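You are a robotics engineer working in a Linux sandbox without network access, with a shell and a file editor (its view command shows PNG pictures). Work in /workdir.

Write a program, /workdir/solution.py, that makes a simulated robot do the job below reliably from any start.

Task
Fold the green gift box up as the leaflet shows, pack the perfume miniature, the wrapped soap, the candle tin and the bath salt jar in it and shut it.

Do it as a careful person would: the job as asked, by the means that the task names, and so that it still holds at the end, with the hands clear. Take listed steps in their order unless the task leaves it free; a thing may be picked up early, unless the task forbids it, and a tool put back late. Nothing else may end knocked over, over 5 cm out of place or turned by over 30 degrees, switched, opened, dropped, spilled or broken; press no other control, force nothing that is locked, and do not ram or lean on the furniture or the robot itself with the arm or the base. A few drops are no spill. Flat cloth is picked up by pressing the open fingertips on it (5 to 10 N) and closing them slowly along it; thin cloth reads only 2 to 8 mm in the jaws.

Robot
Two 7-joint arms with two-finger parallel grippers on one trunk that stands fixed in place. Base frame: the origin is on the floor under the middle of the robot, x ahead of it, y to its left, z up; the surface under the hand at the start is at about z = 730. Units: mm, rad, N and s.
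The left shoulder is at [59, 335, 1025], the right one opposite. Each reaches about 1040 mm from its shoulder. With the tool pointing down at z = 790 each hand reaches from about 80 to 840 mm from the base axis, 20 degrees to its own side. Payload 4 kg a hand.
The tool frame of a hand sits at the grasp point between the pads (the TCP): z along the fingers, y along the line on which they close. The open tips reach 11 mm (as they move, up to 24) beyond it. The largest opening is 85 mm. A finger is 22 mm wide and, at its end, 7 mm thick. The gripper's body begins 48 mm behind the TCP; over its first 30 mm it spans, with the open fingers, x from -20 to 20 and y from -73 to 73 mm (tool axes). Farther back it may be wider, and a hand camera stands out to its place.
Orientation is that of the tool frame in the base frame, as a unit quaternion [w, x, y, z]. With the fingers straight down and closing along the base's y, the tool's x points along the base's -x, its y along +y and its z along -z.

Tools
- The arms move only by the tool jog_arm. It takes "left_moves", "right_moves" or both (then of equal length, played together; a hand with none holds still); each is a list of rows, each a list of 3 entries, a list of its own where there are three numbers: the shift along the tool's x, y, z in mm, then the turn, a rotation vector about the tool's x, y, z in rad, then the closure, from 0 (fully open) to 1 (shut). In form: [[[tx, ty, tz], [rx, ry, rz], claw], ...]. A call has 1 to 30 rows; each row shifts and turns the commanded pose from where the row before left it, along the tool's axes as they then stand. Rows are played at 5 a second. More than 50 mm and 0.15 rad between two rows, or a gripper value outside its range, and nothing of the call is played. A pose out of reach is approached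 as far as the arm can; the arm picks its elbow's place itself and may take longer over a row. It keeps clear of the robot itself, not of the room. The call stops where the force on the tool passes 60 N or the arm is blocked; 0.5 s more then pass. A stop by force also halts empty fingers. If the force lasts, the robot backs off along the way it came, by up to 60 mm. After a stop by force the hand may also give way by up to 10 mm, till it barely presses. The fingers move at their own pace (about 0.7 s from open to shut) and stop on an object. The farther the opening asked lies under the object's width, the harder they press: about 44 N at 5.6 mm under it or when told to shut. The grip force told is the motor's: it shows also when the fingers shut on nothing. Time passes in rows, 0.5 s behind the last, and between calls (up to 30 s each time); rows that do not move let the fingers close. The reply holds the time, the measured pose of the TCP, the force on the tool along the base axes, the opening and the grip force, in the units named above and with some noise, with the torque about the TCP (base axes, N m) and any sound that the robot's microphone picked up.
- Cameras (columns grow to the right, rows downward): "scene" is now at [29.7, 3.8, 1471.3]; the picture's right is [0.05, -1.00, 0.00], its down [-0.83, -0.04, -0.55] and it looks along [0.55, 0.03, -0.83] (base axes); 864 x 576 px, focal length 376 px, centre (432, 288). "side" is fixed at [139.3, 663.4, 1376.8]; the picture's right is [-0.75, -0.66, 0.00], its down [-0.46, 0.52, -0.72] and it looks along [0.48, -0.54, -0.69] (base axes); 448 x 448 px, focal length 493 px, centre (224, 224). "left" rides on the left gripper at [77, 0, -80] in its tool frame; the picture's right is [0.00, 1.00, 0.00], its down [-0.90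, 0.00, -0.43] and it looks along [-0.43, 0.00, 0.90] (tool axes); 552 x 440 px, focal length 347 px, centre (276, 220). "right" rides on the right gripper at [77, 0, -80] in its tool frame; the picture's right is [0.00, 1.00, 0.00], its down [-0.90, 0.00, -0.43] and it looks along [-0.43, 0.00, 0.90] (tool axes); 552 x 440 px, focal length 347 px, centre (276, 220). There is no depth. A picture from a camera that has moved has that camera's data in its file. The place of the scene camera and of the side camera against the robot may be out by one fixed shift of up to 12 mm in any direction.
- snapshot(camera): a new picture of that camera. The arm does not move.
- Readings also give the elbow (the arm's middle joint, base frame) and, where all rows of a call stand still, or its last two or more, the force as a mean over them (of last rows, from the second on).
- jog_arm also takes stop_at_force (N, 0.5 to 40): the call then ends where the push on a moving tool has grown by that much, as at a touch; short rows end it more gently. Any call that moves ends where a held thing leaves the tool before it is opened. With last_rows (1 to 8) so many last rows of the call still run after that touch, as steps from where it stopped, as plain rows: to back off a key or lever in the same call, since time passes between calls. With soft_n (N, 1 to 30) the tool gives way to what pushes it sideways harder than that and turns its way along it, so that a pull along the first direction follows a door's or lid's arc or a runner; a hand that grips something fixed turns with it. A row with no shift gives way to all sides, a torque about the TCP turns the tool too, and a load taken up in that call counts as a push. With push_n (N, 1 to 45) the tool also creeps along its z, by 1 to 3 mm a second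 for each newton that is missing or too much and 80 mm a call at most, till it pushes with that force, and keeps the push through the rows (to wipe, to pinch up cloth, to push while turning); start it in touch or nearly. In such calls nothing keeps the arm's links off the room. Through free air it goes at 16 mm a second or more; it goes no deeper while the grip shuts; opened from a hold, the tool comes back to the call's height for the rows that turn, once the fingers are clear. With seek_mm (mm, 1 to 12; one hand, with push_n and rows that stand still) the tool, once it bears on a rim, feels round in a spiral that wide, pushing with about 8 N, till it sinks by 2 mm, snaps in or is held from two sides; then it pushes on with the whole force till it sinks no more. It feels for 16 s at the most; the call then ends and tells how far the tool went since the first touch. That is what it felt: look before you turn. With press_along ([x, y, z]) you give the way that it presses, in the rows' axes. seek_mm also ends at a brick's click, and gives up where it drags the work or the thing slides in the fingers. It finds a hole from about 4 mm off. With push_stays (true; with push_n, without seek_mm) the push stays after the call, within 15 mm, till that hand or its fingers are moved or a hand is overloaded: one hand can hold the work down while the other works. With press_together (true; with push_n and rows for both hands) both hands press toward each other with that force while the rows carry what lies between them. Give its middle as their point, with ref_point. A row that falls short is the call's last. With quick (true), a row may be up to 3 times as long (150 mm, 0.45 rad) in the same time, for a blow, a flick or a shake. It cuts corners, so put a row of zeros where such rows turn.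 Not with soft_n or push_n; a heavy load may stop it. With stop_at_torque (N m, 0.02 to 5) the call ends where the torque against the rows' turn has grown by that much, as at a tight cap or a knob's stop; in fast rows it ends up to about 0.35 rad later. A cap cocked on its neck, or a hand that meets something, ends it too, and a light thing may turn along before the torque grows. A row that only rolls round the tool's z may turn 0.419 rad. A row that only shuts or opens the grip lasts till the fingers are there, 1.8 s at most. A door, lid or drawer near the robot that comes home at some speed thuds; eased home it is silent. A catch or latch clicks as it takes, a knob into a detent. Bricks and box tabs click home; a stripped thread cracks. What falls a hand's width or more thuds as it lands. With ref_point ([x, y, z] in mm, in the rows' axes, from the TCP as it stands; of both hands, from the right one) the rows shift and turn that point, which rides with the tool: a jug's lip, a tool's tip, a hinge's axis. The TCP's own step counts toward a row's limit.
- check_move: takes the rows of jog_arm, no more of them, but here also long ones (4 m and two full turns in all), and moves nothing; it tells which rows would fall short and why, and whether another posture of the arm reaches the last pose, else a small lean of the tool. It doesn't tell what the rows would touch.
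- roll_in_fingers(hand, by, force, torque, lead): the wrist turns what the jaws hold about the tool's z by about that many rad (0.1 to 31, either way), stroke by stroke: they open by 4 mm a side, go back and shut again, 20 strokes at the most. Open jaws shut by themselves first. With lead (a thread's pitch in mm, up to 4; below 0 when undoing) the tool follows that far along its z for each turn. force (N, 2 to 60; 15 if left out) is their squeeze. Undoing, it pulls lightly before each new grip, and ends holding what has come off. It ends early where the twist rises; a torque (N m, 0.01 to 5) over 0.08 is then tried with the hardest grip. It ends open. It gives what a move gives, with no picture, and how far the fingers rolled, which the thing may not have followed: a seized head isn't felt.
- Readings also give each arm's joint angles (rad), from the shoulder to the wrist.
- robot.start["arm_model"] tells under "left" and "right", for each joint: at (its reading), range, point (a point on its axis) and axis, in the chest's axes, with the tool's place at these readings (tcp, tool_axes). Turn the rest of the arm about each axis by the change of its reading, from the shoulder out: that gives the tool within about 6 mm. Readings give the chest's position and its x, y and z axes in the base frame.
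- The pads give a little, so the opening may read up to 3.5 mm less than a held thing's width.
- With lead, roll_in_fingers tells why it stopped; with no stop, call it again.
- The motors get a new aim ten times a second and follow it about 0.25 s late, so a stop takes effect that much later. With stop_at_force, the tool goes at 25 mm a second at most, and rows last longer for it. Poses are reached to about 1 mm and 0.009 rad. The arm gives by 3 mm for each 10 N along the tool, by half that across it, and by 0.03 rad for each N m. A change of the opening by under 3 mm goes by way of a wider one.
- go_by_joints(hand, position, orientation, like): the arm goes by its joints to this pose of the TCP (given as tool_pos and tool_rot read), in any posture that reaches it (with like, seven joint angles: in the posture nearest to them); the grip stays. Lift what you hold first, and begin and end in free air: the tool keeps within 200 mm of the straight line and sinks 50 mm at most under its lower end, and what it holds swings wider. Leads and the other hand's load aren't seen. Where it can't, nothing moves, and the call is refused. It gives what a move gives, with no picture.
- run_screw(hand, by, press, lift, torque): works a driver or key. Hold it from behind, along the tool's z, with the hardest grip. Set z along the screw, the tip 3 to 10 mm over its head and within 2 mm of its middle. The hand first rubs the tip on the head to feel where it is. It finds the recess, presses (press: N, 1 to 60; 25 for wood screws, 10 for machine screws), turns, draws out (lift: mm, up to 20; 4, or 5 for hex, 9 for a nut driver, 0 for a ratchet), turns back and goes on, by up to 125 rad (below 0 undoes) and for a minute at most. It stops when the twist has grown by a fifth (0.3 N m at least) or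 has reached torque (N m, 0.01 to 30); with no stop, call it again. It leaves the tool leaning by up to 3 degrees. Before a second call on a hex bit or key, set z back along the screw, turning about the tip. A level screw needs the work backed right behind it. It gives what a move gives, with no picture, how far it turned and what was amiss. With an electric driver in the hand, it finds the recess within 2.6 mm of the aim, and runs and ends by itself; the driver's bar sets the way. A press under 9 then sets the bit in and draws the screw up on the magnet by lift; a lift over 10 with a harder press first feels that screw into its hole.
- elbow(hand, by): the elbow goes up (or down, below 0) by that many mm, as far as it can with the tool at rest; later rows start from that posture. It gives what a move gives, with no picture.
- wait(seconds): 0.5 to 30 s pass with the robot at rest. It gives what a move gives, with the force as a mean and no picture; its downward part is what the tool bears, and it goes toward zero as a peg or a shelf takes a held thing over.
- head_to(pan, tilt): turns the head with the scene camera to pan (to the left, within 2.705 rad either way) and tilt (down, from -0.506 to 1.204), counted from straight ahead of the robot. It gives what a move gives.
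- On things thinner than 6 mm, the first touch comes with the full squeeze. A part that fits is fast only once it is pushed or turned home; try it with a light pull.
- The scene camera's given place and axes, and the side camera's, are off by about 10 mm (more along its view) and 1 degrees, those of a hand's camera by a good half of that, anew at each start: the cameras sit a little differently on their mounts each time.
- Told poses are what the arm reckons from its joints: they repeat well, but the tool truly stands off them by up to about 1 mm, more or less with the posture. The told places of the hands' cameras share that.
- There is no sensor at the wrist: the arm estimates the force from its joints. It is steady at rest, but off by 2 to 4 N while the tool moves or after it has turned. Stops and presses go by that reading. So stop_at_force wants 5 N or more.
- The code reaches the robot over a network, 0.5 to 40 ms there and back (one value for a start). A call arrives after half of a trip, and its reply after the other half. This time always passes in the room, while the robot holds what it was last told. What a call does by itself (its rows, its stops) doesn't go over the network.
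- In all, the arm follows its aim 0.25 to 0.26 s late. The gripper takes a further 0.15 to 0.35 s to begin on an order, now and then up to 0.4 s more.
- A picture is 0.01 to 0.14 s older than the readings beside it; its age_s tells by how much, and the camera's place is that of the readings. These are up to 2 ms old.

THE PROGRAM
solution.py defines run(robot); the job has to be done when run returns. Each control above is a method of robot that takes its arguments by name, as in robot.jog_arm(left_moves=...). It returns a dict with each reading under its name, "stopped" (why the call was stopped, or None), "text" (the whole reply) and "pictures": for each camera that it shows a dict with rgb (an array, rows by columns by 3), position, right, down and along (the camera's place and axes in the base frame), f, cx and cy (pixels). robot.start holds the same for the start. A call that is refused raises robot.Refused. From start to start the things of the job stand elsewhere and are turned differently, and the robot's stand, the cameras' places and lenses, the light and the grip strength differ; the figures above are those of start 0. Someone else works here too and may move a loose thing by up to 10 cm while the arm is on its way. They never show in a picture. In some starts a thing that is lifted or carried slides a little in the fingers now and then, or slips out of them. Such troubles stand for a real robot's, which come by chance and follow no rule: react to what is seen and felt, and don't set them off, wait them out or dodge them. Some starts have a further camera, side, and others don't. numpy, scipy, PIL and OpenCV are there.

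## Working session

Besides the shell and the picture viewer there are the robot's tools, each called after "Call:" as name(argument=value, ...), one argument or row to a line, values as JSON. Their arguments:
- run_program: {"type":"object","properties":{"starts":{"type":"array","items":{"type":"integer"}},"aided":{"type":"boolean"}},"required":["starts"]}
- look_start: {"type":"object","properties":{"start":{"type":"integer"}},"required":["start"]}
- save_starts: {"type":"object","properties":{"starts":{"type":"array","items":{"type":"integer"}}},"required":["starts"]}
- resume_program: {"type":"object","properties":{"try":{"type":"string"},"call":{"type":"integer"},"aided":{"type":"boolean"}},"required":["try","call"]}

Start 0 reads:
clock: 0.0
left_tool_pos: [516.4, 169.5, 994.1]
left_tool_rot: [0.0, 0.0, 1.0, 0.0]
left_force: [0.0, 0.0, 0.0]
left_wrist_torque: [0.0, 0.0, 0.0]
left_grip_width: 85.1
left_grip_force: 0.2
left_joint angles: [-0.18, 0.614, -0.899, 1.414, 0.482, 1.344, 2.405]
left_elbow: [293.2, 380.0, 1372.0]
right_tool_pos: [505.9, -198.3, 973.8]
right_tool_rot: [0.0, 0.0, 1.0, 0.0]
right_force: [0.0, 0.0, 0.0]
right_wrist_torque: [0.0, 0.0, 0.0]
right_grip_width: 85.1
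right_grip_force: 0.1
right_joint angles: [-0.241, 0.576, -0.855, 1.522, 0.449, 1.25, 2.463]
right_elbow: [276.9, -391.0, 1379.9]
chest position: [0.0, 0.1, 1024.8]
chest axes: [[1.0, 0.0, 0.0], [0.0, 1.0, 0.0], [0.0, 0.0, 1.0]]
head pan, tilt: [0.045, 0.983]
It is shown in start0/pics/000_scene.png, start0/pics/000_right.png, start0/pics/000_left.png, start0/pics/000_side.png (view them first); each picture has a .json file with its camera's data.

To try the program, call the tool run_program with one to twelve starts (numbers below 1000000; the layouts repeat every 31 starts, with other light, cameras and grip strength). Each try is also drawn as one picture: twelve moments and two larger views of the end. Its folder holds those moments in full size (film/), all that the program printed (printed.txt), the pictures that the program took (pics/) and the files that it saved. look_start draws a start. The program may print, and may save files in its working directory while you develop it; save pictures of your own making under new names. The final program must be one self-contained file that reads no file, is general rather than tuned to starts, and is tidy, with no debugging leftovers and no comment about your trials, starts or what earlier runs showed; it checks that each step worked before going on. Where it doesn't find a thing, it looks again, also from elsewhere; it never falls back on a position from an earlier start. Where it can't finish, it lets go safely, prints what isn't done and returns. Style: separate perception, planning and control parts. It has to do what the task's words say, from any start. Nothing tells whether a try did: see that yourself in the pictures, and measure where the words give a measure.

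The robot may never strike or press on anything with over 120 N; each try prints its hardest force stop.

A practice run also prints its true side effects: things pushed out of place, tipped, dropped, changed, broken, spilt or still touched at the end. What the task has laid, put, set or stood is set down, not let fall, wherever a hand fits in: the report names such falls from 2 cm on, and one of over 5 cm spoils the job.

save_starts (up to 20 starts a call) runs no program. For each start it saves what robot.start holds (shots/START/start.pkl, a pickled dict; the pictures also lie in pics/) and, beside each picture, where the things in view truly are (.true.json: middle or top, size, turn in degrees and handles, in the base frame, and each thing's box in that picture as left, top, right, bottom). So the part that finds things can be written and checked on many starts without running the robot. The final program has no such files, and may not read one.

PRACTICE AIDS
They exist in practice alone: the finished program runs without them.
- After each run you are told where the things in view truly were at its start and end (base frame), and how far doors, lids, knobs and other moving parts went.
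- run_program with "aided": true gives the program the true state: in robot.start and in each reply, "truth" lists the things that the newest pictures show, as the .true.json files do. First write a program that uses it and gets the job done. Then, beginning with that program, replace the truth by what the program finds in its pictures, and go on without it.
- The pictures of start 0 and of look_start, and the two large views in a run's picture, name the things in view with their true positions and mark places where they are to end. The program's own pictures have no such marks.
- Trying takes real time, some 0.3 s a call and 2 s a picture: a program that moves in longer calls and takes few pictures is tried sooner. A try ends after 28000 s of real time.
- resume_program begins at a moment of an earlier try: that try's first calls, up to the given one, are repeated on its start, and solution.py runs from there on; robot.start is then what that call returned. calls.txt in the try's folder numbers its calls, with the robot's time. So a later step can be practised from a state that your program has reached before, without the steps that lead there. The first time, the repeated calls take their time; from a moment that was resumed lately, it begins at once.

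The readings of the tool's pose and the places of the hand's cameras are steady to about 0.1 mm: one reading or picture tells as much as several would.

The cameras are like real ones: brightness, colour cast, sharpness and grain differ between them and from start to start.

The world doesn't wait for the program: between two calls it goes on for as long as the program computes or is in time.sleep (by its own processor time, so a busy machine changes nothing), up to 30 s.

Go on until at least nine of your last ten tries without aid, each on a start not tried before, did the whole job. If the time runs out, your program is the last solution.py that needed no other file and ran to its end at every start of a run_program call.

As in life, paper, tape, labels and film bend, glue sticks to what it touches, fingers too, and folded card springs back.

```bash
cd /workdir; ls -laR . | head -50; for f in start0/pics/*.json; do echo $f; cat $f; echo; done; nproc; free -g; python3 -V; pip list 2>/dev/null | head -50
```

```text
.:
total 16
drwxr-xr-x  4 agent agent 4096 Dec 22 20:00 .
drwxr-xr-x 22 root  root  4096 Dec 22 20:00 ..
drwxr-xr-x  2 agent agent 4096 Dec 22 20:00 pics
drwxr-xr-x  3 agent agent 4096 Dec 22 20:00 start0

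./pics:
total 8
drwxr-xr-x 2 agent agent 4096 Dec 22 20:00 .
drwxr-xr-x 4 agent agent 4096 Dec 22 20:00 ..

./start0:
total 12
drwxr-xr-x 3 agent agent 4096 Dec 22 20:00 .
drwxr-xr-x 4 agent agent 4096 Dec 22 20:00 ..
drwxr-xr-x 2 agent agent 4096 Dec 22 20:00 pics

./start0/pics:
total 1556
drwxr-xr-x 2 agent agent   4096 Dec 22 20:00 .
drwxr-xr-x 3 agent agent   4096 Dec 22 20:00 ..
-rw-r--r-- 1 agent agent    190 Jan  1  1970 000_left.json
-rw-r--r-- 1 agent agent 348146 Jan  1  1970 000_left.png
-rw-r--r-- 1 agent agent    193 Jan  1  1970 000_right.json
-rw-r--r-- 1 agent agent 314713 Jan  1  1970 000_right.png
-rw-r--r-- 1 agent agent    190 Jan  1  1970 000_scene.json
-rw-r--r-- 1 agent agent 591989 Jan  1  1970 000_scene.png
-rw-r--r-- 1 agent agent    195 Jan  1  1970 000_side.json
-rw-r--r-- 1 agent agent 308372 Jan  1  1970 000_side.png
start0/pics/000_left.json
{"position": [438.6, 169.9, 1074.6], "right": [0.0009, 1.0, 0.0005], "down": [0.9023, -0.0011, 0.4311], "along": [0.4311, -0.0, -0.9023], "f": 346.8, "cx": 276.0, "cy": 220.0, "age_s": 0.03}
start0/pics/000_right.json
{"position": [429.2, -198.8, 1054.0], "right": [0.0013, 1.0, 0.001], "down": [0.9021, -0.0016, 0.4315], "along": [0.4315, 0.0003, -0.9021], "f": 346.8, "cx": 276.0, "cy": 220.0, "age_s": 0.038}
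start0/pics/000_scene.json
{"position": [29.7, 3.8, 1471.3], "right": [0.0451, -0.999, 0.0], "down": [-0.8312, -0.0376, -0.5548], "along": [0.5542, 0.025, -0.832], "f": 376.1, "cx": 432.0, "cy": 288.0, "age_s": 0.032}
start0/pics/000_side.json
{"position": [139.3, 663.4, 1376.8], "right": [-0.7478, -0.664, 0.0], "down": [-0.4591, 0.517, -0.7224], "along": [0.4797, -0.5402, -0.6914], "f": 493.3, "cx": 224.0, "cy": 224.0, "age_s": 0.023}
2
               total        used        free      shared  buff/cache   available
Mem:               3           0           3           0           0           3
Swap:              0           0           0
Python 3.13.15
```

View /workdir/start0/pics/000_scene.png

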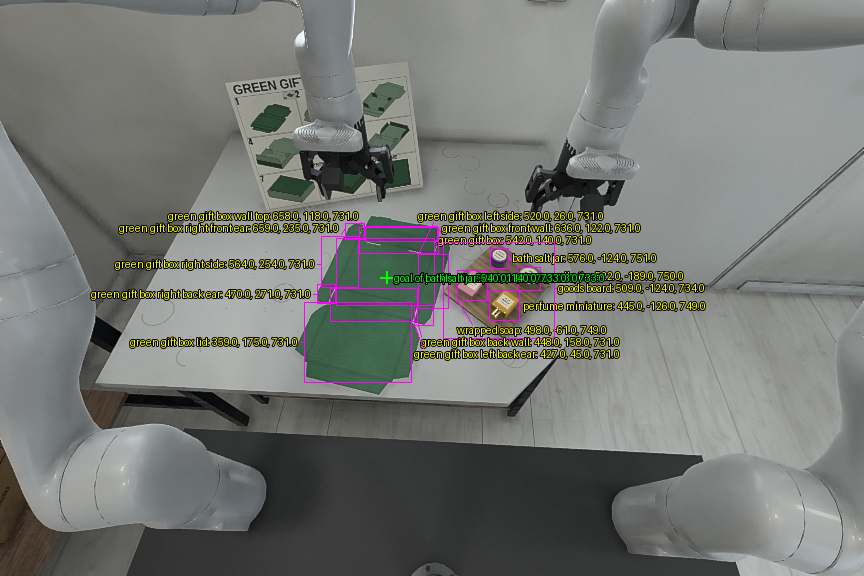

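View /workdir/start0/pics/000_right.png

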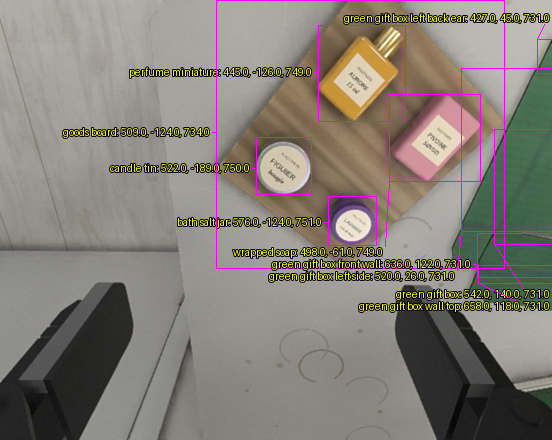

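View /workdir/start0/pics/000_left.png

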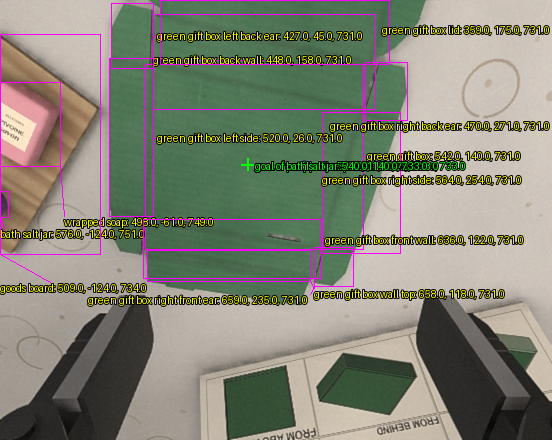

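View /workdir/start0/pics/000_side.png

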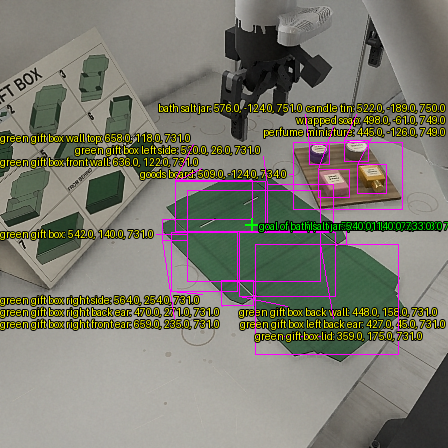

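Call:
save_starts(
  starts=[0,1,2,3,4,5,6,7,8,9,10,11,12,13,14,15],
)

```text
shots/0: start.pkl, pics/000_scene.true.json, pics/000_right.true.json, pics/000_left.true.json, pics/000_side.true.json
shots/1: start.pkl, pics/000_scene.true.json, pics/000_right.true.json, pics/000_left.true.json, pics/000_side.true.json
shots/2: start.pkl, pics/000_scene.true.json, pics/000_right.true.json, pics/000_left.true.json, pics/000_side.true.json
shots/3: start.pkl, pics/000_scene.true.json, pics/000_right.true.json, pics/000_left.true.json, pics/000_side.true.json
shots/4: start.pkl, pics/000_scene.true.json, pics/000_right.true.json, pics/000_left.true.json, pics/000_side.true.json
shots/5: start.pkl, pics/000_scene.true.json, pics/000_right.true.json, pics/000_left.true.json, pics/000_side.true.json
shots/6: start.pkl, pics/000_scene.true.json, pics/000_right.true.json, pics/000_left.true.json, pics/000_side.true.json
shots/7: start.pkl, pics/000_scene.true.json, pics/000_right.true.json, pics/000_left.true.json, pics/000_side.true.json
shots/8: start.pkl, pics/000_scene.true.json, pics/000_right.true.json, pics/000_left.true.json, pics/000_side.true.json
shots/9: start.pkl, pics/000_scene.true.json, pics/000_right.true.json, pics/000_left.true.json, pics/000_side.true.json
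shots/10: start.pkl, pics/000_scene.true.json, pics/000_right.true.json, pics/000_left.true.json, pics/000_side.true.json
shots/11: start.pkl, pics/000_scene.true.json, pics/000_right.true.json, pics/000_left.true.json, pics/000_side.true.json
shots/12: start.pkl, pics/000_scene.true.json, pics/000_right.true.json, pics/000_left.true.json, pics/000_side.true.json
shots/13: start.pkl, pics/000_scene.true.json, pics/000_right.true.json, pics/000_left.true.json, pics/000_side.true.json
shots/14: start.pkl, pics/000_scene.true.json, pics/000_right.true.json, pics/000_left.true.json, pics/000_side.true.json
shots/15: start.pkl, pics/000_scene.true.json, pics/000_right.true.json, pics/000_left.true.json, pics/000_side.true.json
```

```bash
cd /workdir; ls -R shots/0; cat shots/0/pics/000_scene.true.json; echo; python3 -c "
import pickle
s=pickle.load(open('shots/0/start.pkl','rb'))
for k,v in s.items():
    if k!='pictures': print(k, repr(v)[:3000])
"; python3 -c "import numpy,scipy,cv2,PIL; print(numpy.__version__,scipy.__version__,cv2.__version__,PIL.__version__)"; python3 -c "import matplotlib"; python3 -c "import mujoco"
```

```text
shots/0:
pics
start.pkl

shots/0/pics:
000_left.json
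000_left.png
000_left.true.json
000_right.json
000_right.png
000_right.true.json
000_scene.json
000_scene.png
000_scene.true.json
000_side.json
000_side.png
000_side.true.json
{"time_s": 0.0, "things": [{"name": "green gift box", "centre": [542.0, 140.0, 731.0], "size": [193.0, 153.0, 3.0], "yaw": 79.0, "tilt": 0, "foot_top_z": [730.0, 733.0], "box": [336, 238, 434, 305]}, {"name": "perfume miniature", "centre": [445.0, -126.0, 749.0], "size": [40.0, 68.0, 22.0], "yaw": 51.0, "tilt": 0, "foot_top_z": [738.0, 760.0], "box": [489, 290, 519, 320]}, {"name": "green gift box inside", "top": [540.0, 140.0, 733.0], "size": [166.0, 116.0], "yaw": 79.0}, {"name": "wrapped soap", "centre": [498.0, -61.0, 749.0], "size": [42.0, 62.0, 22.0], "yaw": 55.0, "tilt": 0, "foot_top_z": [738.0, 760.0], "box": [457, 270, 487, 300]}, {"name": "candle tin", "centre": [522.0, -189.0, 750.0], "size": [47.0, 47.0, 25.0], "yaw": 51.0, "tilt": 0, "foot_top_z": [738.0, 763.0], "box": [517, 267, 540, 290]}, {"name": "bath salt jar", "centre": [576.0, -124.0, 751.0], "size": [41.0, 41.0, 26.0], "yaw": 51.0, "tilt": 0, "foot_top_z": [738.0, 764.0], "box": [490, 248, 508, 268]}, {"name": "goods board", "centre": [509.0, -124.0, 734.0], "size": [170.0, 200.0, 8.0], "yaw": 51.0, "tilt": 0, "foot_top_z": [730.0, 738.0], "box": [443, 242, 554, 338]}, {"name": "green gift box back wall", "centre": [448.0, 158.0, 731.0], "moves": "turns", "axis": [0.19, 0.98, 0.0], "pivot": [466.0, 155.0, 731.0], "now": -0.0, "shut_open": [90.0, 0.0], "box": [330, 288, 417, 321]}, {"name": "green gift box right side", "centre": [564.0, 254.0, 731.0], "moves": "turns", "axis": [0.98, -0.19, 0.0], "pivot": [560.0, 235.0, 731.0], "now": 0.0, "shut_open": [90.0, 0.0], "box": [321, 236, 358, 287]}, {"name": "green gift box right back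 ear", "centre": [470.0, 271.0, 731.0], "handles": [[454.0, 270.0, 731.0]], "moves": "turns", "axis": [0.19, 0.98, 0.0], "pivot": [492.0, 268.0, 731.0], "now": 0.0, "shut_open": [90.0, 0.0], "box": [317, 284, 335, 303]}, {"name": "green gift box front wall", "centre": [636.0, 122.0, 731.0], "moves": "turns", "axis": [-0.19, -0.98, 0.0], "pivot": [617.0, 126.0, 731.0], "now": -0.0, "shut_open": [90.0, 0.0], "box": [359, 227, 438, 253]}, {"name": "green gift box left side", "centre": [520.0, 26.0, 731.0], "moves": "turns", "axis": [-0.98, 0.19, 0.0], "pivot": [523.0, 45.0, 731.0], "now": 0.0, "shut_open": [90.0, 0.0], "box": [418, 254, 448, 308]}, {"name": "green gift box wall top", "centre": [658.0, 118.0, 731.0], "moves": "turns", "axis": [-0.19, -0.98, 0.0], "pivot": [654.0, 118.0, 731.0], "now": -0.0, "shut_open": [90.0, 0.0], "box": [365, 226, 437, 241]}, {"name": "green gift box left back ear", "centre": [427.0, 45.0, 731.0], "handles": [[413.0, 56.0, 731.0]], "moves": "turns", "axis": [0.19, 0.98, 0.0], "pivot": [448.0, 40.0, 731.0], "now": 0.0, "shut_open": [90.0, 0.0], "box": [414, 305, 433, 325]}, {"name": "green gift box right front ear", "centre": [659.0, 235.0, 731.0], "handles": [[675.0, 228.0, 731.0]], "moves": "turns", "axis": [-0.19, -0.98, 0.0], "pivot": [636.0, 240.0, 731.0], "now": 0.0, "shut_open": [90.0, 0.0], "box": [345, 223, 364, 239]}, {"name": "green gift box lid", "centre": [359.0, 175.0, 731.0], "moves": "turns", "axis": [0.19, 0.98, 0.0], "pivot": [429.0, 162.0, 731.0], "now": 0.0, "shut_open": [90.0, 0.0], "box": [304, 302, 411, 382]}]}
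stopped None
text 'clock: 0.0\nleft_tool_pos: [516.4, 169.5, 994.1]\nleft_tool_rot: [0.0, 0.0, 1.0, 0.0]\nleft_force: [0.0, 0.0, 0.0]\nleft_wrist_torque: [0.0, 0.0, 0.0]\nleft_grip_width: 85.1\nleft_grip_force: 0.2\nleft_joint angles: [-0.18, 0.614, -0.899, 1.414, 0.482, 1.344, 2.405]\nleft_elbow: [293.2, 380.0, 1372.0]\nright_tool_pos: [505.9, -198.3, 973.8]\nright_tool_rot: [0.0, 0.0, 1.0, 0.0]\nright_force: [0.0, 0.0, 0.0]\nright_wrist_torque: [0.0, 0.0, 0.0]\nright_grip_width: 85.1\nright_grip_force: 0.1\nright_joint angles: [-0.241, 0.576, -0.855, 1.522, 0.449, 1.25, 2.463]\nright_elbow: [276.9, -391.0, 1379.9]\nchest position: [0.0, 0.1, 1024.8]\nchest axes: [[1.0, 0.0, 0.0], [0.0, 1.0, 0.0], [0.0, 0.0, 1.0]]\nhead pan, tilt: [0.045, 0.983]'
clock 0.0
left_tool_pos [516.4, 169.5, 994.1]
left_tool_rot [0.0, 0.0, 1.0, 0.0]
left_force [0.0, 0.0, 0.0]
left_wrist_torque [0.0, 0.0, 0.0]
left_grip_width 85.1
left_grip_force 0.2
left_joint angles [-0.18, 0.614, -0.899, 1.414, 0.482, 1.344, 2.405]
left_elbow [293.2, 380.0, 1372.0]
right_tool_pos [505.9, -198.3, 973.8]
right_tool_rot [0.0, 0.0, 1.0, 0.0]
right_force [0.0, 0.0, 0.0]
right_wrist_torque [0.0, 0.0, 0.0]
right_grip_width 85.1
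right_grip_force 0.1
right_joint angles [-0.241, 0.576, -0.855, 1.522, 0.449, 1.25, 2.463]
right_elbow [276.9, -391.0, 1379.9]
chest position [0.0, 0.1, 1024.8]
chest axes [[1.0, 0.0, 0.0], [0.0, 1.0, 0.0], [0.0, 0.0, 1.0]]
head pan, tilt [0.045, 0.983]
arm_model {'left': {'at': [-0.17959, 0.61383, -0.89972, 1.41284, 0.48101, 1.34355, 2.40437], 'range': [[-3.05433, 3.05433], [-2.19911, 2.19911], [-3.05433, 3.05433], [0.03491, 2.53073], [-3.05433, 3.05433], [-2.04204, 2.04204], [-3.05433, 3.05433]], 'point': [[60.0, 330.0, -128.4], [59.0, 335.3, 0.0], [177.1, 363.2, 172.0], [293.0, 380.2, 346.8], [440.1, 239.1, 302.8], [516.4, 169.5, 278.9], [516.2, 169.3, 111.5]], 'axis': [[0.0, 0.0, -1.0], [-0.1786, 0.9839, 0.0], [0.5667, 0.1029, 0.8175], [0.5188, 0.7262, -0.4511], [0.7213, -0.6551, -0.2252], [0.6723, 0.7403, -0.0004], [-0.0001, -0.0004, -1.0]], 'slides': [False, False, False, False, False, False, False], 'tcp': [516.2, 169.3, -30.6], 'tool_axes': [[-1.0, 0.0, 0.0001], [0.0, 1.0, -0.0004], [-0.0001, -0.0004, -1.0]]}, 'right': {'at': [-0.24016, 0.57631, -0.85573, 1.52228, 0.44872, 1.24896, 2.46249], 'range': [[-3.05433, 3.05433], [-2.19911, 2.19911], [-3.05433, 3.05433], [0.03491, 2.53073], [-3.05433, 3.05433], [-2.04204, 2.04204], [-3.05433, 3.05433]], 'point': [[60.0, -330.0, -128.4], [58.7, -335.2, 0.0], [168.6, -368.7, 176.4], [277.0, -390.9, 355.4], [428.0, -261.8, 292.1], [506.1, -198.6, 258.6], [506.0, -198.4, 91.2]], 'axis': [[0.0, 0.0, 1.0], [0.2379, 0.9713, 0.0], [-0.5294, 0.1297, -0.8384], [-0.4589, 0.7874, 0.4115], [-0.7384, -0.5956, 0.3162], [-0.6278, 0.7783, -0.0001], [-0.0001, 0.0, 1.0]], 'slides': [False, False, False, False, False, False, False], 'tcp': [506.0, -198.4, -50.9], 'tool_axes': [[-1.0, 0.0004, -0.0001], [0.0004, 1.0, 0.0], [0.0001, 0.0, -1.0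]]}}
2.3.5 1.16.1 4.12.0 12.3.0Traceback (most recent call last):
  File "<string>", line 1, in <module>
    import matplotlib
ModuleNotFoundError: No module named 'matplotlib'
```

Call:
save_starts(
  starts=[16,17,18,19,20,21,22,23,24,25,26,27,28,29,30],
)

```text
shots/16: start.pkl, pics/000_scene.true.json, pics/000_right.true.json, pics/000_left.true.json, pics/000_side.true.json
shots/17: start.pkl, pics/000_scene.true.json, pics/000_right.true.json, pics/000_left.true.json, pics/000_side.true.json
shots/18: start.pkl, pics/000_scene.true.json, pics/000_right.true.json, pics/000_left.true.json, pics/000_side.true.json
shots/19: start.pkl, pics/000_scene.true.json, pics/000_right.true.json, pics/000_left.true.json, pics/000_side.true.json
shots/20: start.pkl, pics/000_scene.true.json, pics/000_right.true.json, pics/000_left.true.json, pics/000_side.true.json
shots/21: start.pkl, pics/000_scene.true.json, pics/000_right.true.json, pics/000_left.true.json, pics/000_side.true.json
shots/22: start.pkl, pics/000_scene.true.json, pics/000_right.true.json, pics/000_left.true.json, pics/000_side.true.json
shots/23: start.pkl, pics/000_scene.true.json, pics/000_right.true.json, pics/000_left.true.json, pics/000_side.true.json
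shots/24: start.pkl, pics/000_scene.true.json, pics/000_right.true.json, pics/000_left.true.json, pics/000_side.true.json
shots/25: start.pkl, pics/000_scene.true.json, pics/000_right.true.json, pics/000_left.true.json, pics/000_side.true.json
shots/26: start.pkl, pics/000_scene.true.json, pics/000_right.true.json, pics/000_left.true.json, pics/000_side.true.json
shots/27: start.pkl, pics/000_scene.true.json, pics/000_right.true.json, pics/000_left.true.json, pics/000_side.true.json
shots/28: start.pkl, pics/000_scene.true.json, pics/000_right.true.json, pics/000_left.true.json, pics/000_side.true.json
shots/29: start.pkl, pics/000_scene.true.json, pics/000_right.true.json, pics/000_left.true.json, pics/000_side.true.json
shots/30: start.pkl, pics/000_scene.true.json, pics/000_right.true.json, pics/000_left.true.json, pics/000_side.true.json
```

```bash
cd /workdir; python3 - <<'E'
import json,glob
for s in range(31):
    T={}
    for f in glob.glob(f'shots/{s}/pics/*.true.json'):
        for t in json.load(open(f))['things']: T[t['name']]=t
    cams=[f.split('_')[-1][:-10] for f in glob.glob(f'shots/{s}/pics/*.true.json')]
    print(s,'side' in cams, end=' ')
    for n in ['green gift box','green gift box inside','goods board','perfume miniature','wrapped soap','candle tin','bath salt jar']:
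        t=T.get(n)
        if t: print(n[:3], [int(x) for x in t.get('centre',t.get('top'))], [int(x) for x in t['size']], int(t['yaw']), end=' | ')
    print()
names=set()
for f in glob.glob(f'shots/*/pics/*.true.json'):
    for t in json.load(open(f))['things']: names.add(t['name'])
print(names)
E
```

```text
0 True gre [542, 140, 731] [193, 153, 3] 79 | gre [540, 140, 733] [166, 116] 79 | goo [509, -124, 734] [170, 200, 8] 51 | per [445, -126, 749] [40, 68, 22] 51 | wra [498, -61, 749] [42, 62, 22] 55 | can [522, -189, 750] [47, 47, 25] 51 | bat [576, -124, 751] [41, 41, 26] 51 | 
1 True gre [487, 192, 731] [193, 153, 3] 47 | gre [486, 193, 733] [166, 116] 47 | goo [522, -164, 734] [170, 200, 8] 176 | per [560, -215, 749] [40, 68, 22] 176 | wra [477, -208, 749] [42, 62, 22] 180 | can [568, -115, 750] [47, 47, 25] 176 | bat [484, -109, 751] [41, 41, 26] 176 | 
2 True gre [658, 52, 731] [193, 153, 3] 102 | gre [657, 51, 733] [166, 116] 102 | per [386, -174, 749] [40, 68, 22] -31 | wra [458, -218, 749] [42, 62, 22] -27 | can [335, -260, 750] [47, 47, 25] -31 | bat [407, -304, 751] [41, 41, 26] -31 | 
3 True gre [609, 97, 731] [193, 153, 3] -39 | gre [610, 98, 733] [166, 116] -39 | goo [545, -165, 734] [170, 200, 8] -103 | per [601, -135, 749] [40, 68, 22] -103 | wra [582, -217, 749] [42, 62, 22] -99 | can [504, -112, 750] [47, 47, 25] -103 | bat [485, -194, 751] [41, 41, 26] -103 | 
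4 True gre [428, 234, 731] [193, 153, 3] -113 | gre [430, 234, 733] [166, 116] -113 | goo [580, -167, 734] [170, 200, 8] 33 | per [519, -149, 749] [40, 68, 22] 33 | wra [589, -103, 749] [42, 62, 22] 37 | can [573, -233, 750] [47, 47, 25] 33 | bat [644, -187, 751] [41, 41, 26] 33 | 
5 True gre [359, 200, 731] [193, 153, 3] -92 | gre [361, 200, 733] [166, 116] -92 | goo [535, -138, 734] [170, 200, 8] -6 | per [498, -85, 749] [40, 68, 22] -6 | wra [581, -94, 749] [42, 62, 22] -2 | can [487, -185, 750] [47, 47, 25] -6 | bat [571, -194, 751] [41, 41, 26] -6 | 
6 True gre [395, 207, 731] [193, 153, 3] -26 | gre [396, 209, 733] [166, 116] -26 | per [549, -75, 749] [40, 68, 22] -37 | wra [616, -125, 749] [42, 62, 22] -33 | can [489, -155, 750] [47, 47, 25] -37 | bat [557, -205, 751] [41, 41, 26] -37 | 
7 True gre [610, 54, 731] [193, 153, 3] -125 | gre [611, 53, 733] [166, 116] -125 | goo [442, -275, 734] [170, 200, 8] 0 | per [400, -227, 749] [40, 68, 22] 0 | wra [484, -227, 749] [42, 62, 22] 4 | can [399, -327, 750] [47, 47, 25] 0 | bat [483, -327, 751] [41, 41, 26] 0 | 
8 True gre [600, 75, 731] [193, 153, 3] -109 | gre [602, 74, 733] [166, 116] -109 | goo [484, -194, 734] [170, 200, 8] -46 | per [489, -130, 749] [40, 68, 22] -46 | wra [548, -190, 749] [42, 62, 22] -42 | can [418, -200, 750] [47, 47, 25] -46 | bat [476, -260, 751] [41, 41, 26] -46 | 
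9 True gre [568, 151, 731] [193, 153, 3] -90 | gre [570, 151, 733] [166, 116] -90 | goo [435, -215, 734] [170, 200, 8] 75 | per [378, -243, 749] [40, 68, 22] 75 | wra [400, -162, 749] [42, 62, 22] 79 | can [474, -270, 750] [47, 47, 25] 75 | bat [496, -189, 751] [41, 41, 26] 75 | 
10 True gre [514, 169, 731] [193, 153, 3] -16 | gre [514, 170, 733] [166, 116] -16 | per [479, -116, 749] [40, 68, 22] 4 | wra [563, -110, 749] [42, 62, 22] 8 | can [486, -216, 750] [47, 47, 25] 4 | bat [570, -210, 751] [41, 41, 26] 4 | 
11 True gre [513, 201, 731] [193, 153, 3] -7 | gre [513, 203, 733] [166, 116] -7 | goo [470, -129, 734] [170, 200, 8] -123 | per [534, -121, 749] [40, 68, 22] -123 | wra [487, -191, 749] [42, 62, 22] -119 | can [450, -66, 750] [47, 47, 25] -123 | bat [404, -136, 751] [41, 41, 26] -123 | 
12 True gre [619, 81, 731] [193, 153, 3] -37 | gre [620, 83, 733] [166, 116] -37 | goo [372, -220, 734] [170, 200, 8] -14 | per [343, -163, 749] [40, 68, 22] -14 | wra [424, -184, 749] [42, 62, 22] -10 | can [318, -260, 750] [47, 47, 25] -14 | bat [399, -281, 751] [41, 41, 26] -14 | 
13 True gre [645, 67, 731] [193, 153, 3] -10 | gre [646, 69, 733] [166, 116] -10 | per [380, -194, 749] [40, 68, 22] 121 | wra [337, -122, 749] [42, 62, 22] 125 | can [466, -142, 750] [47, 47, 25] 121 | bat [422, -71, 751] [41, 41, 26] 121 | 
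14 True gre [582, -10, 731] [193, 153, 3] -111 | gre [583, -10, 733] [166, 116] -111 | goo [373, -221, 734] [170, 200, 8] 156 | per [391, -282, 749] [40, 68, 22] 156 | wra [315, -248, 749] [42, 62, 22] 160 | can [432, -191, 750] [47, 47, 25] 156 | bat [356, -157, 751] [41, 41, 26] 156 | 
15 True gre [449, 257, 731] [193, 153, 3] -65 | gre [451, 257, 733] [166, 116] -65 | goo [605, -196, 734] [170, 200, 8] -90 | per [653, -153, 749] [40, 68, 22] -90 | wra [653, -237, 749] [42, 62, 22] -86 | can [553, -154, 750] [47, 47, 25] -90 | bat [553, -238, 751] [41, 41, 26] -90 | 
16 True gre [611, 226, 731] [193, 153, 3] -41 | gre [612, 227, 733] [166, 116] -41 | goo [495, -170, 734] [170, 200, 8] -39 | per [492, -106, 749] [40, 68, 22] -39 | wra [558, -159, 749] [42, 62, 22] -35 | can [429, -184, 750] [47, 47, 25] -39 | bat [495, -237, 751] [41, 41, 26] -39 | 
17 True gre [625, 83, 731] [193, 153, 3] -148 | gre [626, 81, 733] [166, 116] -148 | goo [396, -117, 734] [170, 200, 8] 159 | per [418, -177, 749] [40, 68, 22] 159 | wra [340, -147, 749] [42, 62, 22] 163 | can [454, -84, 750] [47, 47, 25] 159 | bat [376, -54, 751] [41, 41, 26] 159 | 
18 True gre [613, 75, 731] [193, 153, 3] -128 | gre [615, 74, 733] [166, 116] -128 | per [312, -265, 749] [40, 68, 22] 37 | wra [379, -215, 749] [42, 62, 22] 41 | can [371, -346, 750] [47, 47, 25] 37 | bat [439, -295, 751] [41, 41, 26] 37 | 
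19 True gre [603, 121, 731] [193, 153, 3] -31 | gre [604, 123, 733] [166, 116] -31 | goo [360, -214, 734] [170, 200, 8] -21 | per [339, -154, 749] [40, 68, 22] -21 | wra [417, -184, 749] [42, 62, 22] -17 | can [303, -247, 750] [47, 47, 25] -21 | bat [381, -277, 751] [41, 41, 26] -21 | 
20 True gre [616, 8, 731] [193, 153, 3] -25 | gre [616, 9, 733] [166, 116] -25 | goo [495, -284, 734] [170, 200, 8] -100 | per [549, -251, 749] [40, 68, 22] -100 | wra [535, -334, 749] [42, 62, 22] -96 | can [451, -234, 750] [47, 47, 25] -100 | bat [437, -317, 751] [41, 41, 26] -100 | 
21 True gre [603, -65, 731] [193, 153, 3] -56 | gre [604, -64, 733] [166, 116] -56 | goo [404, -331, 734] [170, 200, 8] -34 | per [396, -268, 749] [40, 68, 22] -34 | wra [466, -315, 749] [42, 62, 22] -30 | can [340, -351, 750] [47, 47, 25] -34 | bat [410, -398, 751] [41, 41, 26] -34 | 
22 True gre [383, 244, 731] [193, 153, 3] -58 | gre [384, 245, 733] [166, 116] -58 | goo [505, -168, 734] [170, 200, 8] 75 | per [448, -196, 749] [40, 68, 22] 75 | wra [470, -114, 749] [42, 62, 22] 79 | can [544, -222, 750] [47, 47, 25] 75 | bat [566, -141, 751] [41, 41, 26] 75 | 
23 True gre [401, 235, 731] [193, 153, 3] 4 | gre [401, 237, 733] [166, 116] 4 | goo [475, -162, 734] [170, 200, 8] -78 | per [513, -111, 749] [40, 68, 22] -78 | wra [531, -193, 749] [42, 62, 22] -74 | can [416, -131, 750] [47, 47, 25] -78 | bat [433, -214, 751] [41, 41, 26] -78 | 
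24 True gre [626, 190, 731] [193, 153, 3] -21 | gre [627, 191, 733] [166, 116] -21 | goo [488, -127, 734] [170, 200, 8] -36 | per [482, -63, 749] [40, 68, 22] -36 | wra [550, -112, 749] [42, 62, 22] -32 | can [423, -145, 750] [47, 47, 25] -36 | bat [492, -194, 751] [41, 41, 26] -36 | 
25 True gre [523, 9, 731] [193, 153, 3] -81 | gre [525, 9, 733] [166, 116] -81 | goo [405, -261, 734] [170, 200, 8] 110 | per [374, -317, 749] [40, 68, 22] 110 | wra [346, -238, 749] [42, 62, 22] 114 | can [468, -283, 750] [47, 47, 25] 110 | bat [440, -204, 751] [41, 41, 26] 110 | 
26 True gre [436, 199, 731] [193, 153, 3] 41 | gre [435, 201, 733] [166, 116] 41 | per [410, -182, 749] [40, 68, 22] 120 | wra [368, -109, 749] [42, 62, 22] 124 | can [497, -133, 750] [47, 47, 25] 120 | bat [455, -60, 751] [41, 41, 26] 120 | 
27 True gre [458, 185, 731] [193, 153, 3] -18 | gre [459, 187, 733] [166, 116] -18 | goo [461, -84, 734] [170, 200, 8] -116 | per [523, -67, 749] [40, 68, 22] -116 | wra [486, -142, 749] [42, 62, 22] -112 | can [432, -24, 750] [47, 47, 25] -116 | bat [396, -99, 751] [41, 41, 26] -116 | 
28 True gre [552, 28, 732] [193, 153, 3] -107 | gre [553, 27, 733] [166, 116] -107 | goo [374, -179, 734] [170, 200, 8] -86 | per [419, -134, 749] [40, 68, 22] -86 | wra [425, -217, 749] [42, 62, 22] -82 | can [319, -141, 750] [47, 47, 25] -86 | bat [325, -225, 751] [41, 41, 26] -86 | 
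29 True gre [502, 196, 731] [193, 153, 3] -57 | gre [503, 197, 733] [166, 116] -57 | per [398, -169, 749] [40, 68, 22] 84 | wra [407, -86, 749] [42, 62, 22] 88 | can [497, -180, 750] [47, 47, 25] 84 | bat [506, -96, 751] [41, 41, 26] 84 | 
30 True gre [513, 194, 731] [193, 153, 3] -35 | gre [514, 195, 733] [166, 116] -35 | goo [397, -135, 734] [170, 200, 8] 105 | per [362, -188, 749] [40, 68, 22] 105 | wra [340, -107, 749] [42, 62, 22] 109 | can [458, -162, 750] [47, 47, 25] 105 | bat [436, -81, 751] [41, 41, 26] 105 | 
{'green gift box left side', 'gift box leaflet', 'green gift box lid flap', 'green gift box inside', 'candle tin', 'green gift box right front ear', 'green gift box back wall', 'wrapped soap', 'green gift box right lid wing', 'green gift box front wall', 'perfume miniature', 'green gift box', 'bath salt jar', 'green gift box left front ear', 'goods board', 'green gift box right back ear', 'green gift box right side', 'green gift box left lid wing', 'green gift box inner wall', 'green gift box left back ear', 'green gift box lid', 'green gift box wall top'}
```

```bash
cd /workdir; mkdir -p v; python3 - <<'E'
from PIL import Image
W=Image.new('RGB',(576*3,384*4))
for i in range(12):
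    W.paste(Image.open(f'shots/{i}/pics/000_scene.png').resize((576,384)),((i%3)*576,(i//3)*384))
W.save('v/scenes.png')
E
```

```text
(no output)
```

View /workdir/v/scenes.png

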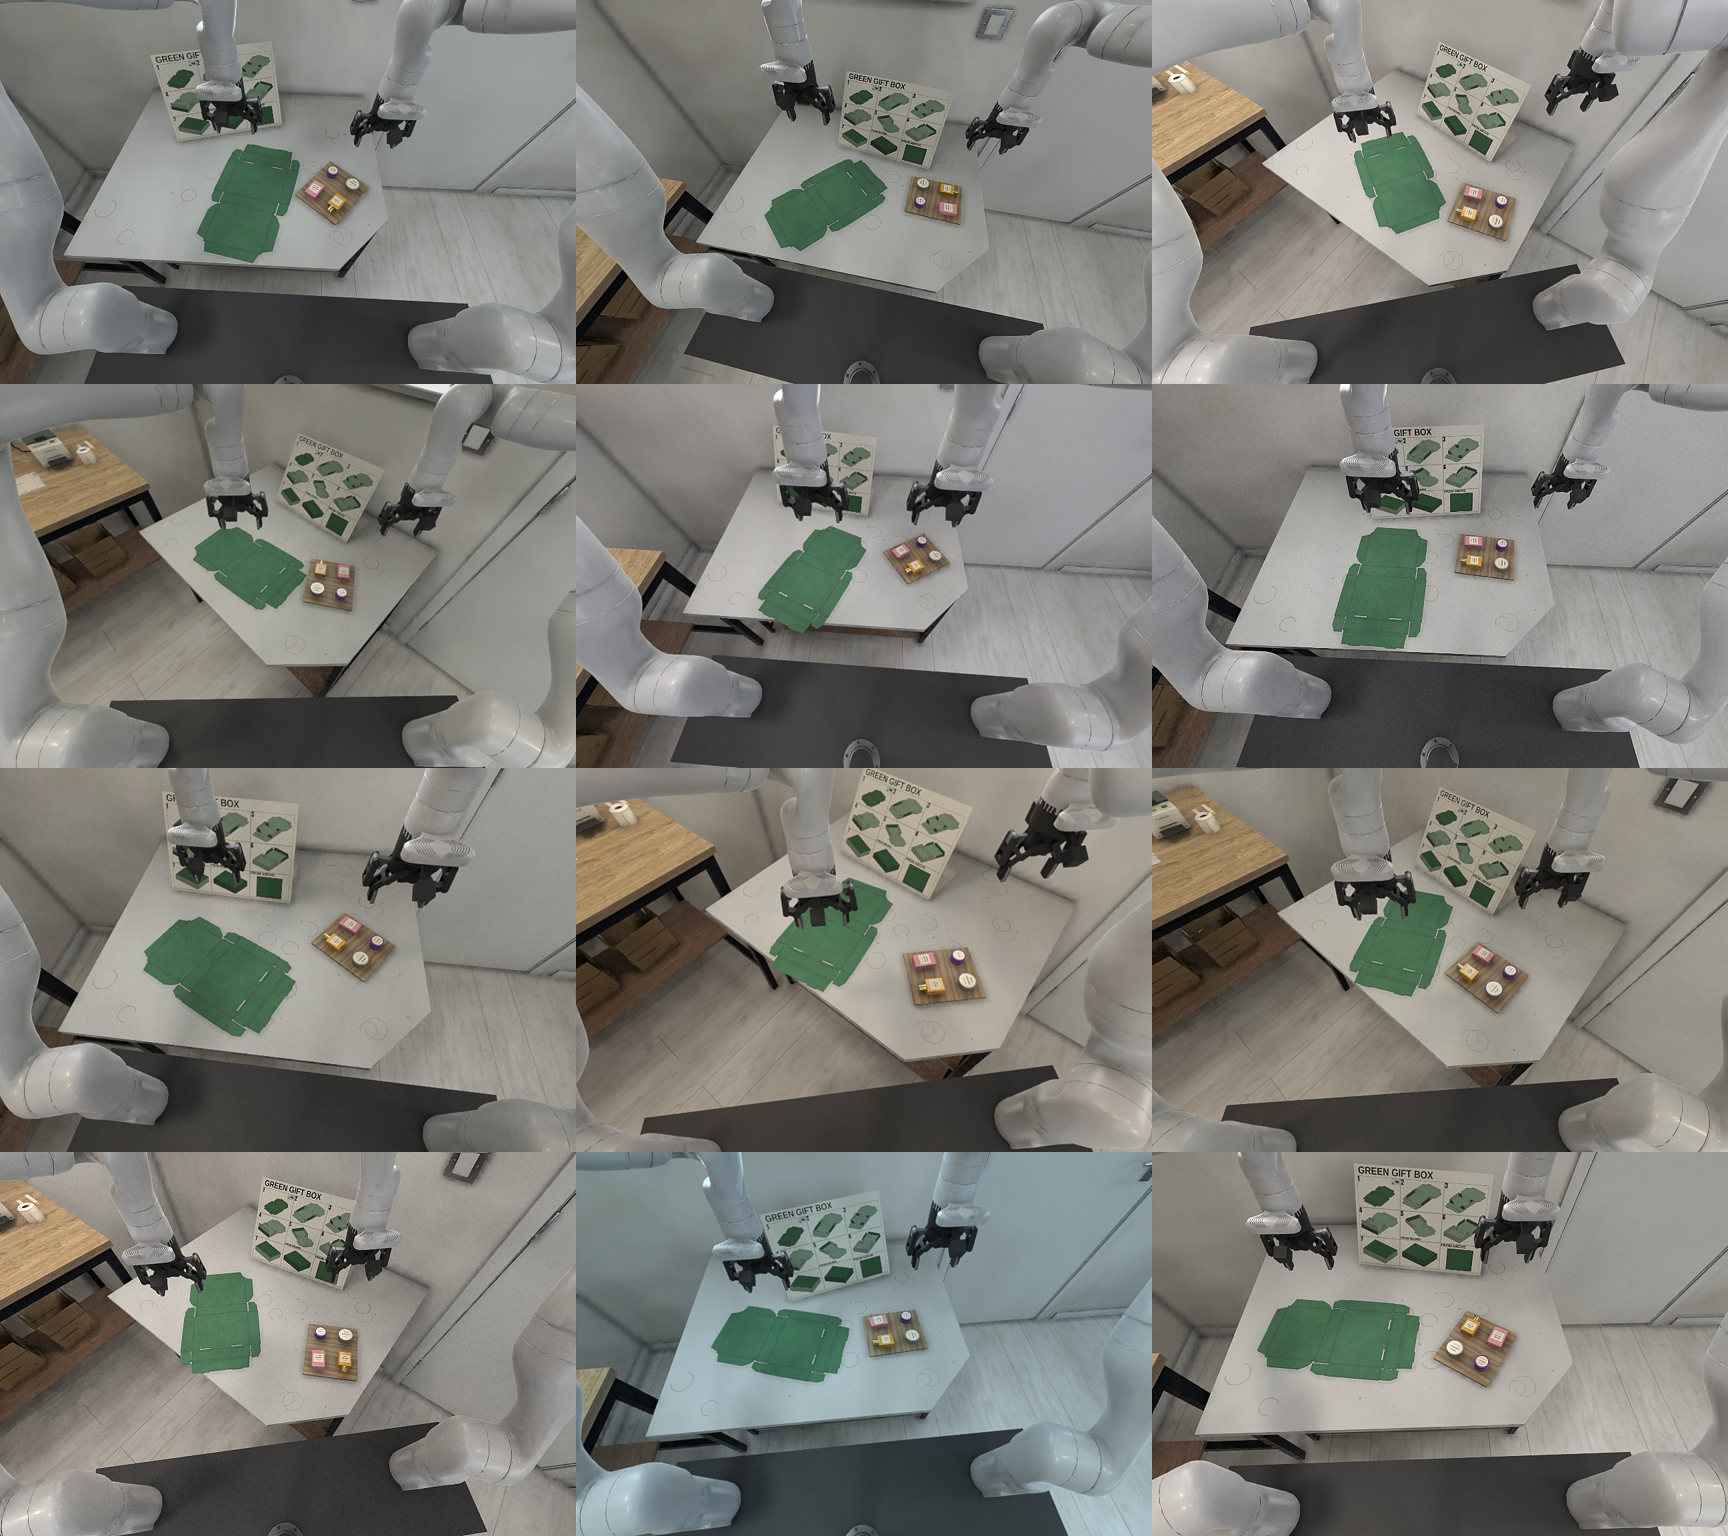

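```bash
cd /workdir; python3 - <<'E'
import json,glob,numpy as np
from collections import defaultdict
A=defaultdict(list)
for s in range(31):
    T={}
    for f in glob.glob(f'shots/{s}/pics/*.true.json'):
        for t in json.load(open(f))['things']: T[t['name']]=t
    b=T['green gift box']; a=np.radians(b['yaw']); R=np.array([[np.cos(a),-np.sin(a),0],[np.sin(a),np.cos(a),0],[0,0,1]]); c=np.array(b['centre'][:2]+[730])
    for n,t in T.items():
        if 'pivot' in t:
            A[n].append(np.r_[R.T@(np.array(t['centre'])-c),R.T@(np.array(t['pivot'])-c),R.T@np.array(t['axis']),t['now'],t['shut_open'],R.T@(np.array(t['handles'][0])-c) if 'handles' in t else [0,0,0]])
    l=T.get('gift box leaflet')
    if l: print(s,l['centre'],l['size'],l['yaw'],l['tilt'],l['foot_top_z'], np.round(R.T@(np.array(l['centre'])-c)))
np.set_printoptions(suppress=True,precision=1,linewidth=200)
for n,v in A.items(): print(n.ljust(35),len(v),np.mean(v,0))
E
```

```text
6 [805.0, 280.0, 863.0] [420.0, 193.0, 265.0] -92.0 0 [730.0, 995.0] [337. 245. 133.]
22 [848.0, 229.0, 863.0] [420.0, 193.0, 265.0] -90.0 0 [730.0, 995.0] [259. 386. 133.]
green gift box back wall            30 [-0.  95.8  1.  -0.1 76.7  1.   1.   0.   0.   0.  90.   0.   0.   0.   0. ]
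green gift box right side           27 [115.8  -0.    1.   96.5   0.    1.    0.   -1.    0.    0.   90.    0.    0.    0.    0. ]
green gift box right back ear       21 [115.3  95.1   1.  116.4  73.4   1.    1.    0.    0.    0.   90.    0.  111.3 110.8   1. ]
green gift box front wall           29 [  0.1 -95.8   1.    0.  -76.6   1.   -1.   -0.    0.    0.   90.    0.    0.    0.    0. ]
green gift box left side            27 [-115.6   -0.     1.   -96.4    0.     1.    -0.     1.     0.     0.    90.     0.     0.     0.     0. ]
green gift box wall top             23 [   0.2 -118.2    1.     0.1 -114.6    1.    -1.    -0.     0.     0.    90.     0.     0.     0.     0. ]
green gift box left back ear        24 [-115.    94.9    1.  -116.1   73.1    1.     1.    -0.     0.     0.    90.     0.  -107.4  110.6    1. ]
green gift box right front ear      22 [ 115.7  -96.5    1.   116.3  -73.1    1.    -1.    -0.     0.     0.    90.     0.   111.3 -114.1    1. ]
green gift box lid                  14 [ -0.1 186.2   1.    0.  114.6   1.    1.    0.    0.    0.   90.    0.    0.    0.    0. ]
green gift box right lid wing       11 [106.  188.8   1.   91.8 186.4   1.    0.   -1.    0.    0.   90.    0.  113.7 197.1   1. ]
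green gift box lid flap             5 [ -0.2 272.5   1.   -0.5 257.7   1.    1.    0.    0.    0.   90.    0.   -0.6 279.9   1. ]
green gift box left lid wing        9 [-106.5  188.7    1.   -92.   186.2    1.    -0.     1.     0.     0.    90.     0.  -114.   196.8    1. ]
green gift box left front ear       21 [-115.1  -96.8    1.  -116.1  -73.4    1.    -1.    -0.     0.     0.    90.     0.  -107.3 -114.4    1. ]
green gift box inner wall           21 [   0.2 -140.1    1.     0.2 -121.5    1.    -1.    -0.     0.     0.    90.     0.     0.1 -150.7    1. ]
```

```bash
cd /workdir; python3 - <<'E'
from PIL import Image
im=Image.open('shots/11/pics/000_scene.png').crop((295,10,505,195)).resize((1260,1110),Image.LANCZOS); im.save('v/a.png')
E
```

```text
(no output)
```

View /workdir/v/a.png

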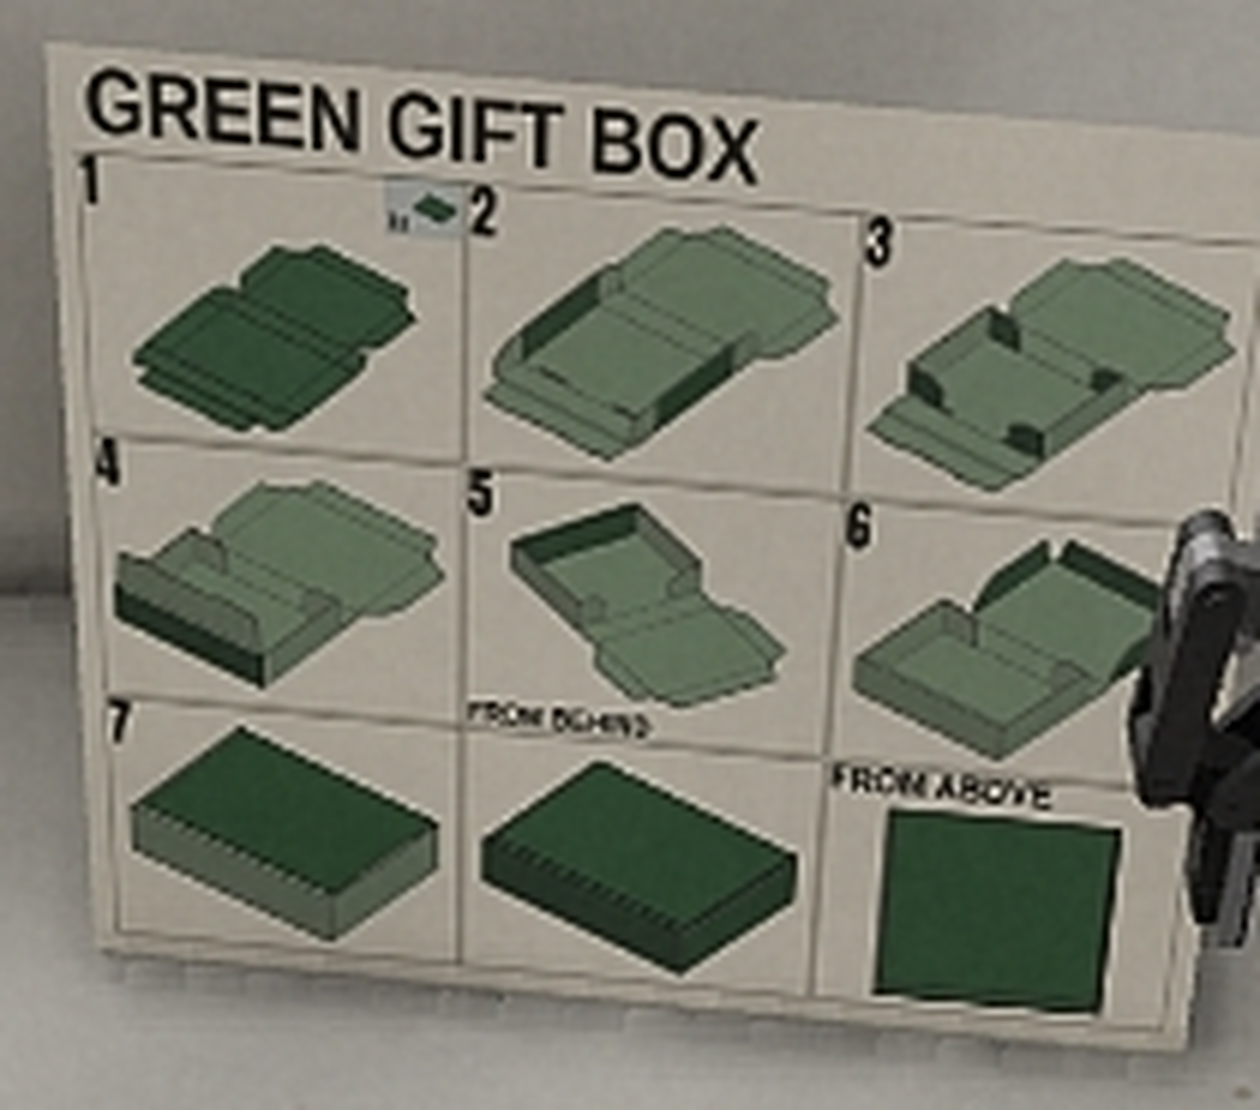

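```bash
cd /workdir; mkdir -p dev; cat > dev/lib0.py <<'E'
import numpy as np, time, json
from scipy.spatial.transform import Rotation as Rot
np.set_printoptions(suppress=True,precision=1,linewidth=200)
def quat2R(q): return Rot.from_quat([q[1],q[2],q[3],q[0]]).as_matrix()
def rx(d): return Rot.from_euler('x',d,degrees=True).as_matrix()
def ry(d): return Rot.from_euler('y',d,degrees=True).as_matrix()
def rz(d): return Rot.from_euler('z',d,degrees=True).as_matrix()
DOWN=np.diag([-1.,1,-1])
class Arms:
    def __init__(s,robot):
        s.r=robot; s.last=robot.start; s.cmd={}; s.claw={}
        for h in('left','right'):
            s.sync(h); s.claw[h]=float(np.clip(1-robot.start[h+'_grip_width']/85.,0,1))
    def meas(s,h): return np.array(s.last[h+'_tool_pos'],float),quat2R(s.last[h+'_tool_rot'])
    def sync(s,h): s.cmd[h]=s.meas(h)
    def force(s,h): return np.array(s.last[h+'_force'])
    def run(s,paths,**kw):
        """paths: hand -> list of (p,R,claw) one a row"""
        n=max(len(v) for v in paths.values())
        for i in range(0,n,30):
            a={}
            for h,P in paths.items():
                P=P+[P[-1]]*(n-len(P)); p,R=s.cmd[h]; rows=[]
                for q,Q,c in P[i:i+30]:
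                    rows.append([(R.T@(q-p)).tolist(),Rot.from_matrix(R.T@Q).as_rotvec().tolist(),float(c)]); p,R=q,Q
                a[h+'_moves']=rows; s.cmd[h]=(p,R); s.claw[h]=c
            s.last=s.r.jog_arm(**a,**kw)
            if s.last['stopped']:
                print('STOPPED',s.last['stopped'])
                for h in paths: s.sync(h)
                return False
        return True
    def line(s,h,p=None,R=None,c=None,step=45,ast=0.14,n=None,frm=None):
        p0,R0,c0=frm if frm is not None else (*s.cmd[h],s.claw[h])
        p=p0 if p is None else np.array(p,float); R=R0 if R is None else R; c=c0 if c is None else c
        rv=Rot.from_matrix(R0.T@R).as_rotvec()
        n=n or max(1,int(np.ceil(max(np.linalg.norm(p-p0)/step,np.linalg.norm(rv)/ast))))
        return [(p0+(p-p0)*k/n,R0@Rot.from_rotvec(rv*k/n).as_matrix(),c) for k in range(1,n+1)]
    def go(s,h,p=None,R=None,c=None,step=45,ast=0.14,n=None,**kw):
        return s.run({h:s.line(h,p,R,c,step,ast,n)},**kw)
E
cat > dev/e1.py <<'E'
def run(robot):
    import os; print(os.getcwd(), os.listdir('.'), [m for m in dir(robot) if not m.startswith('_')])
    A=Arms(robot)
    t=time.time()
    A.go('right',[450,-330,1000])
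    print(time.time()-t, A.last['text'], A.last.keys(), A.last.get('pictures',{}).keys())
    R=ry(-35)@DOWN
    for y in (280,380,180):
        A.go('left',[640,y,1040] if y==280 else [680,y,990],R)
        r=robot.snapshot(camera='left')
        print(time.time()-t,r['text'],r.keys())
    R=ry(25.5)@DOWN
    for x,y,z in ((395,207,900),(470,370,880),(350,110,850),(480,120,830),(330,330,830)):
        A.go('left',np.array([x,y,z+80])-R@np.array([77,0,-80]),R)
        r=robot.snapshot(camera='left')
    print(json.dumps(r.get('truth')))
E
cat dev/lib0.py dev/e1.py > solution.py
```

```text
(no output)
```

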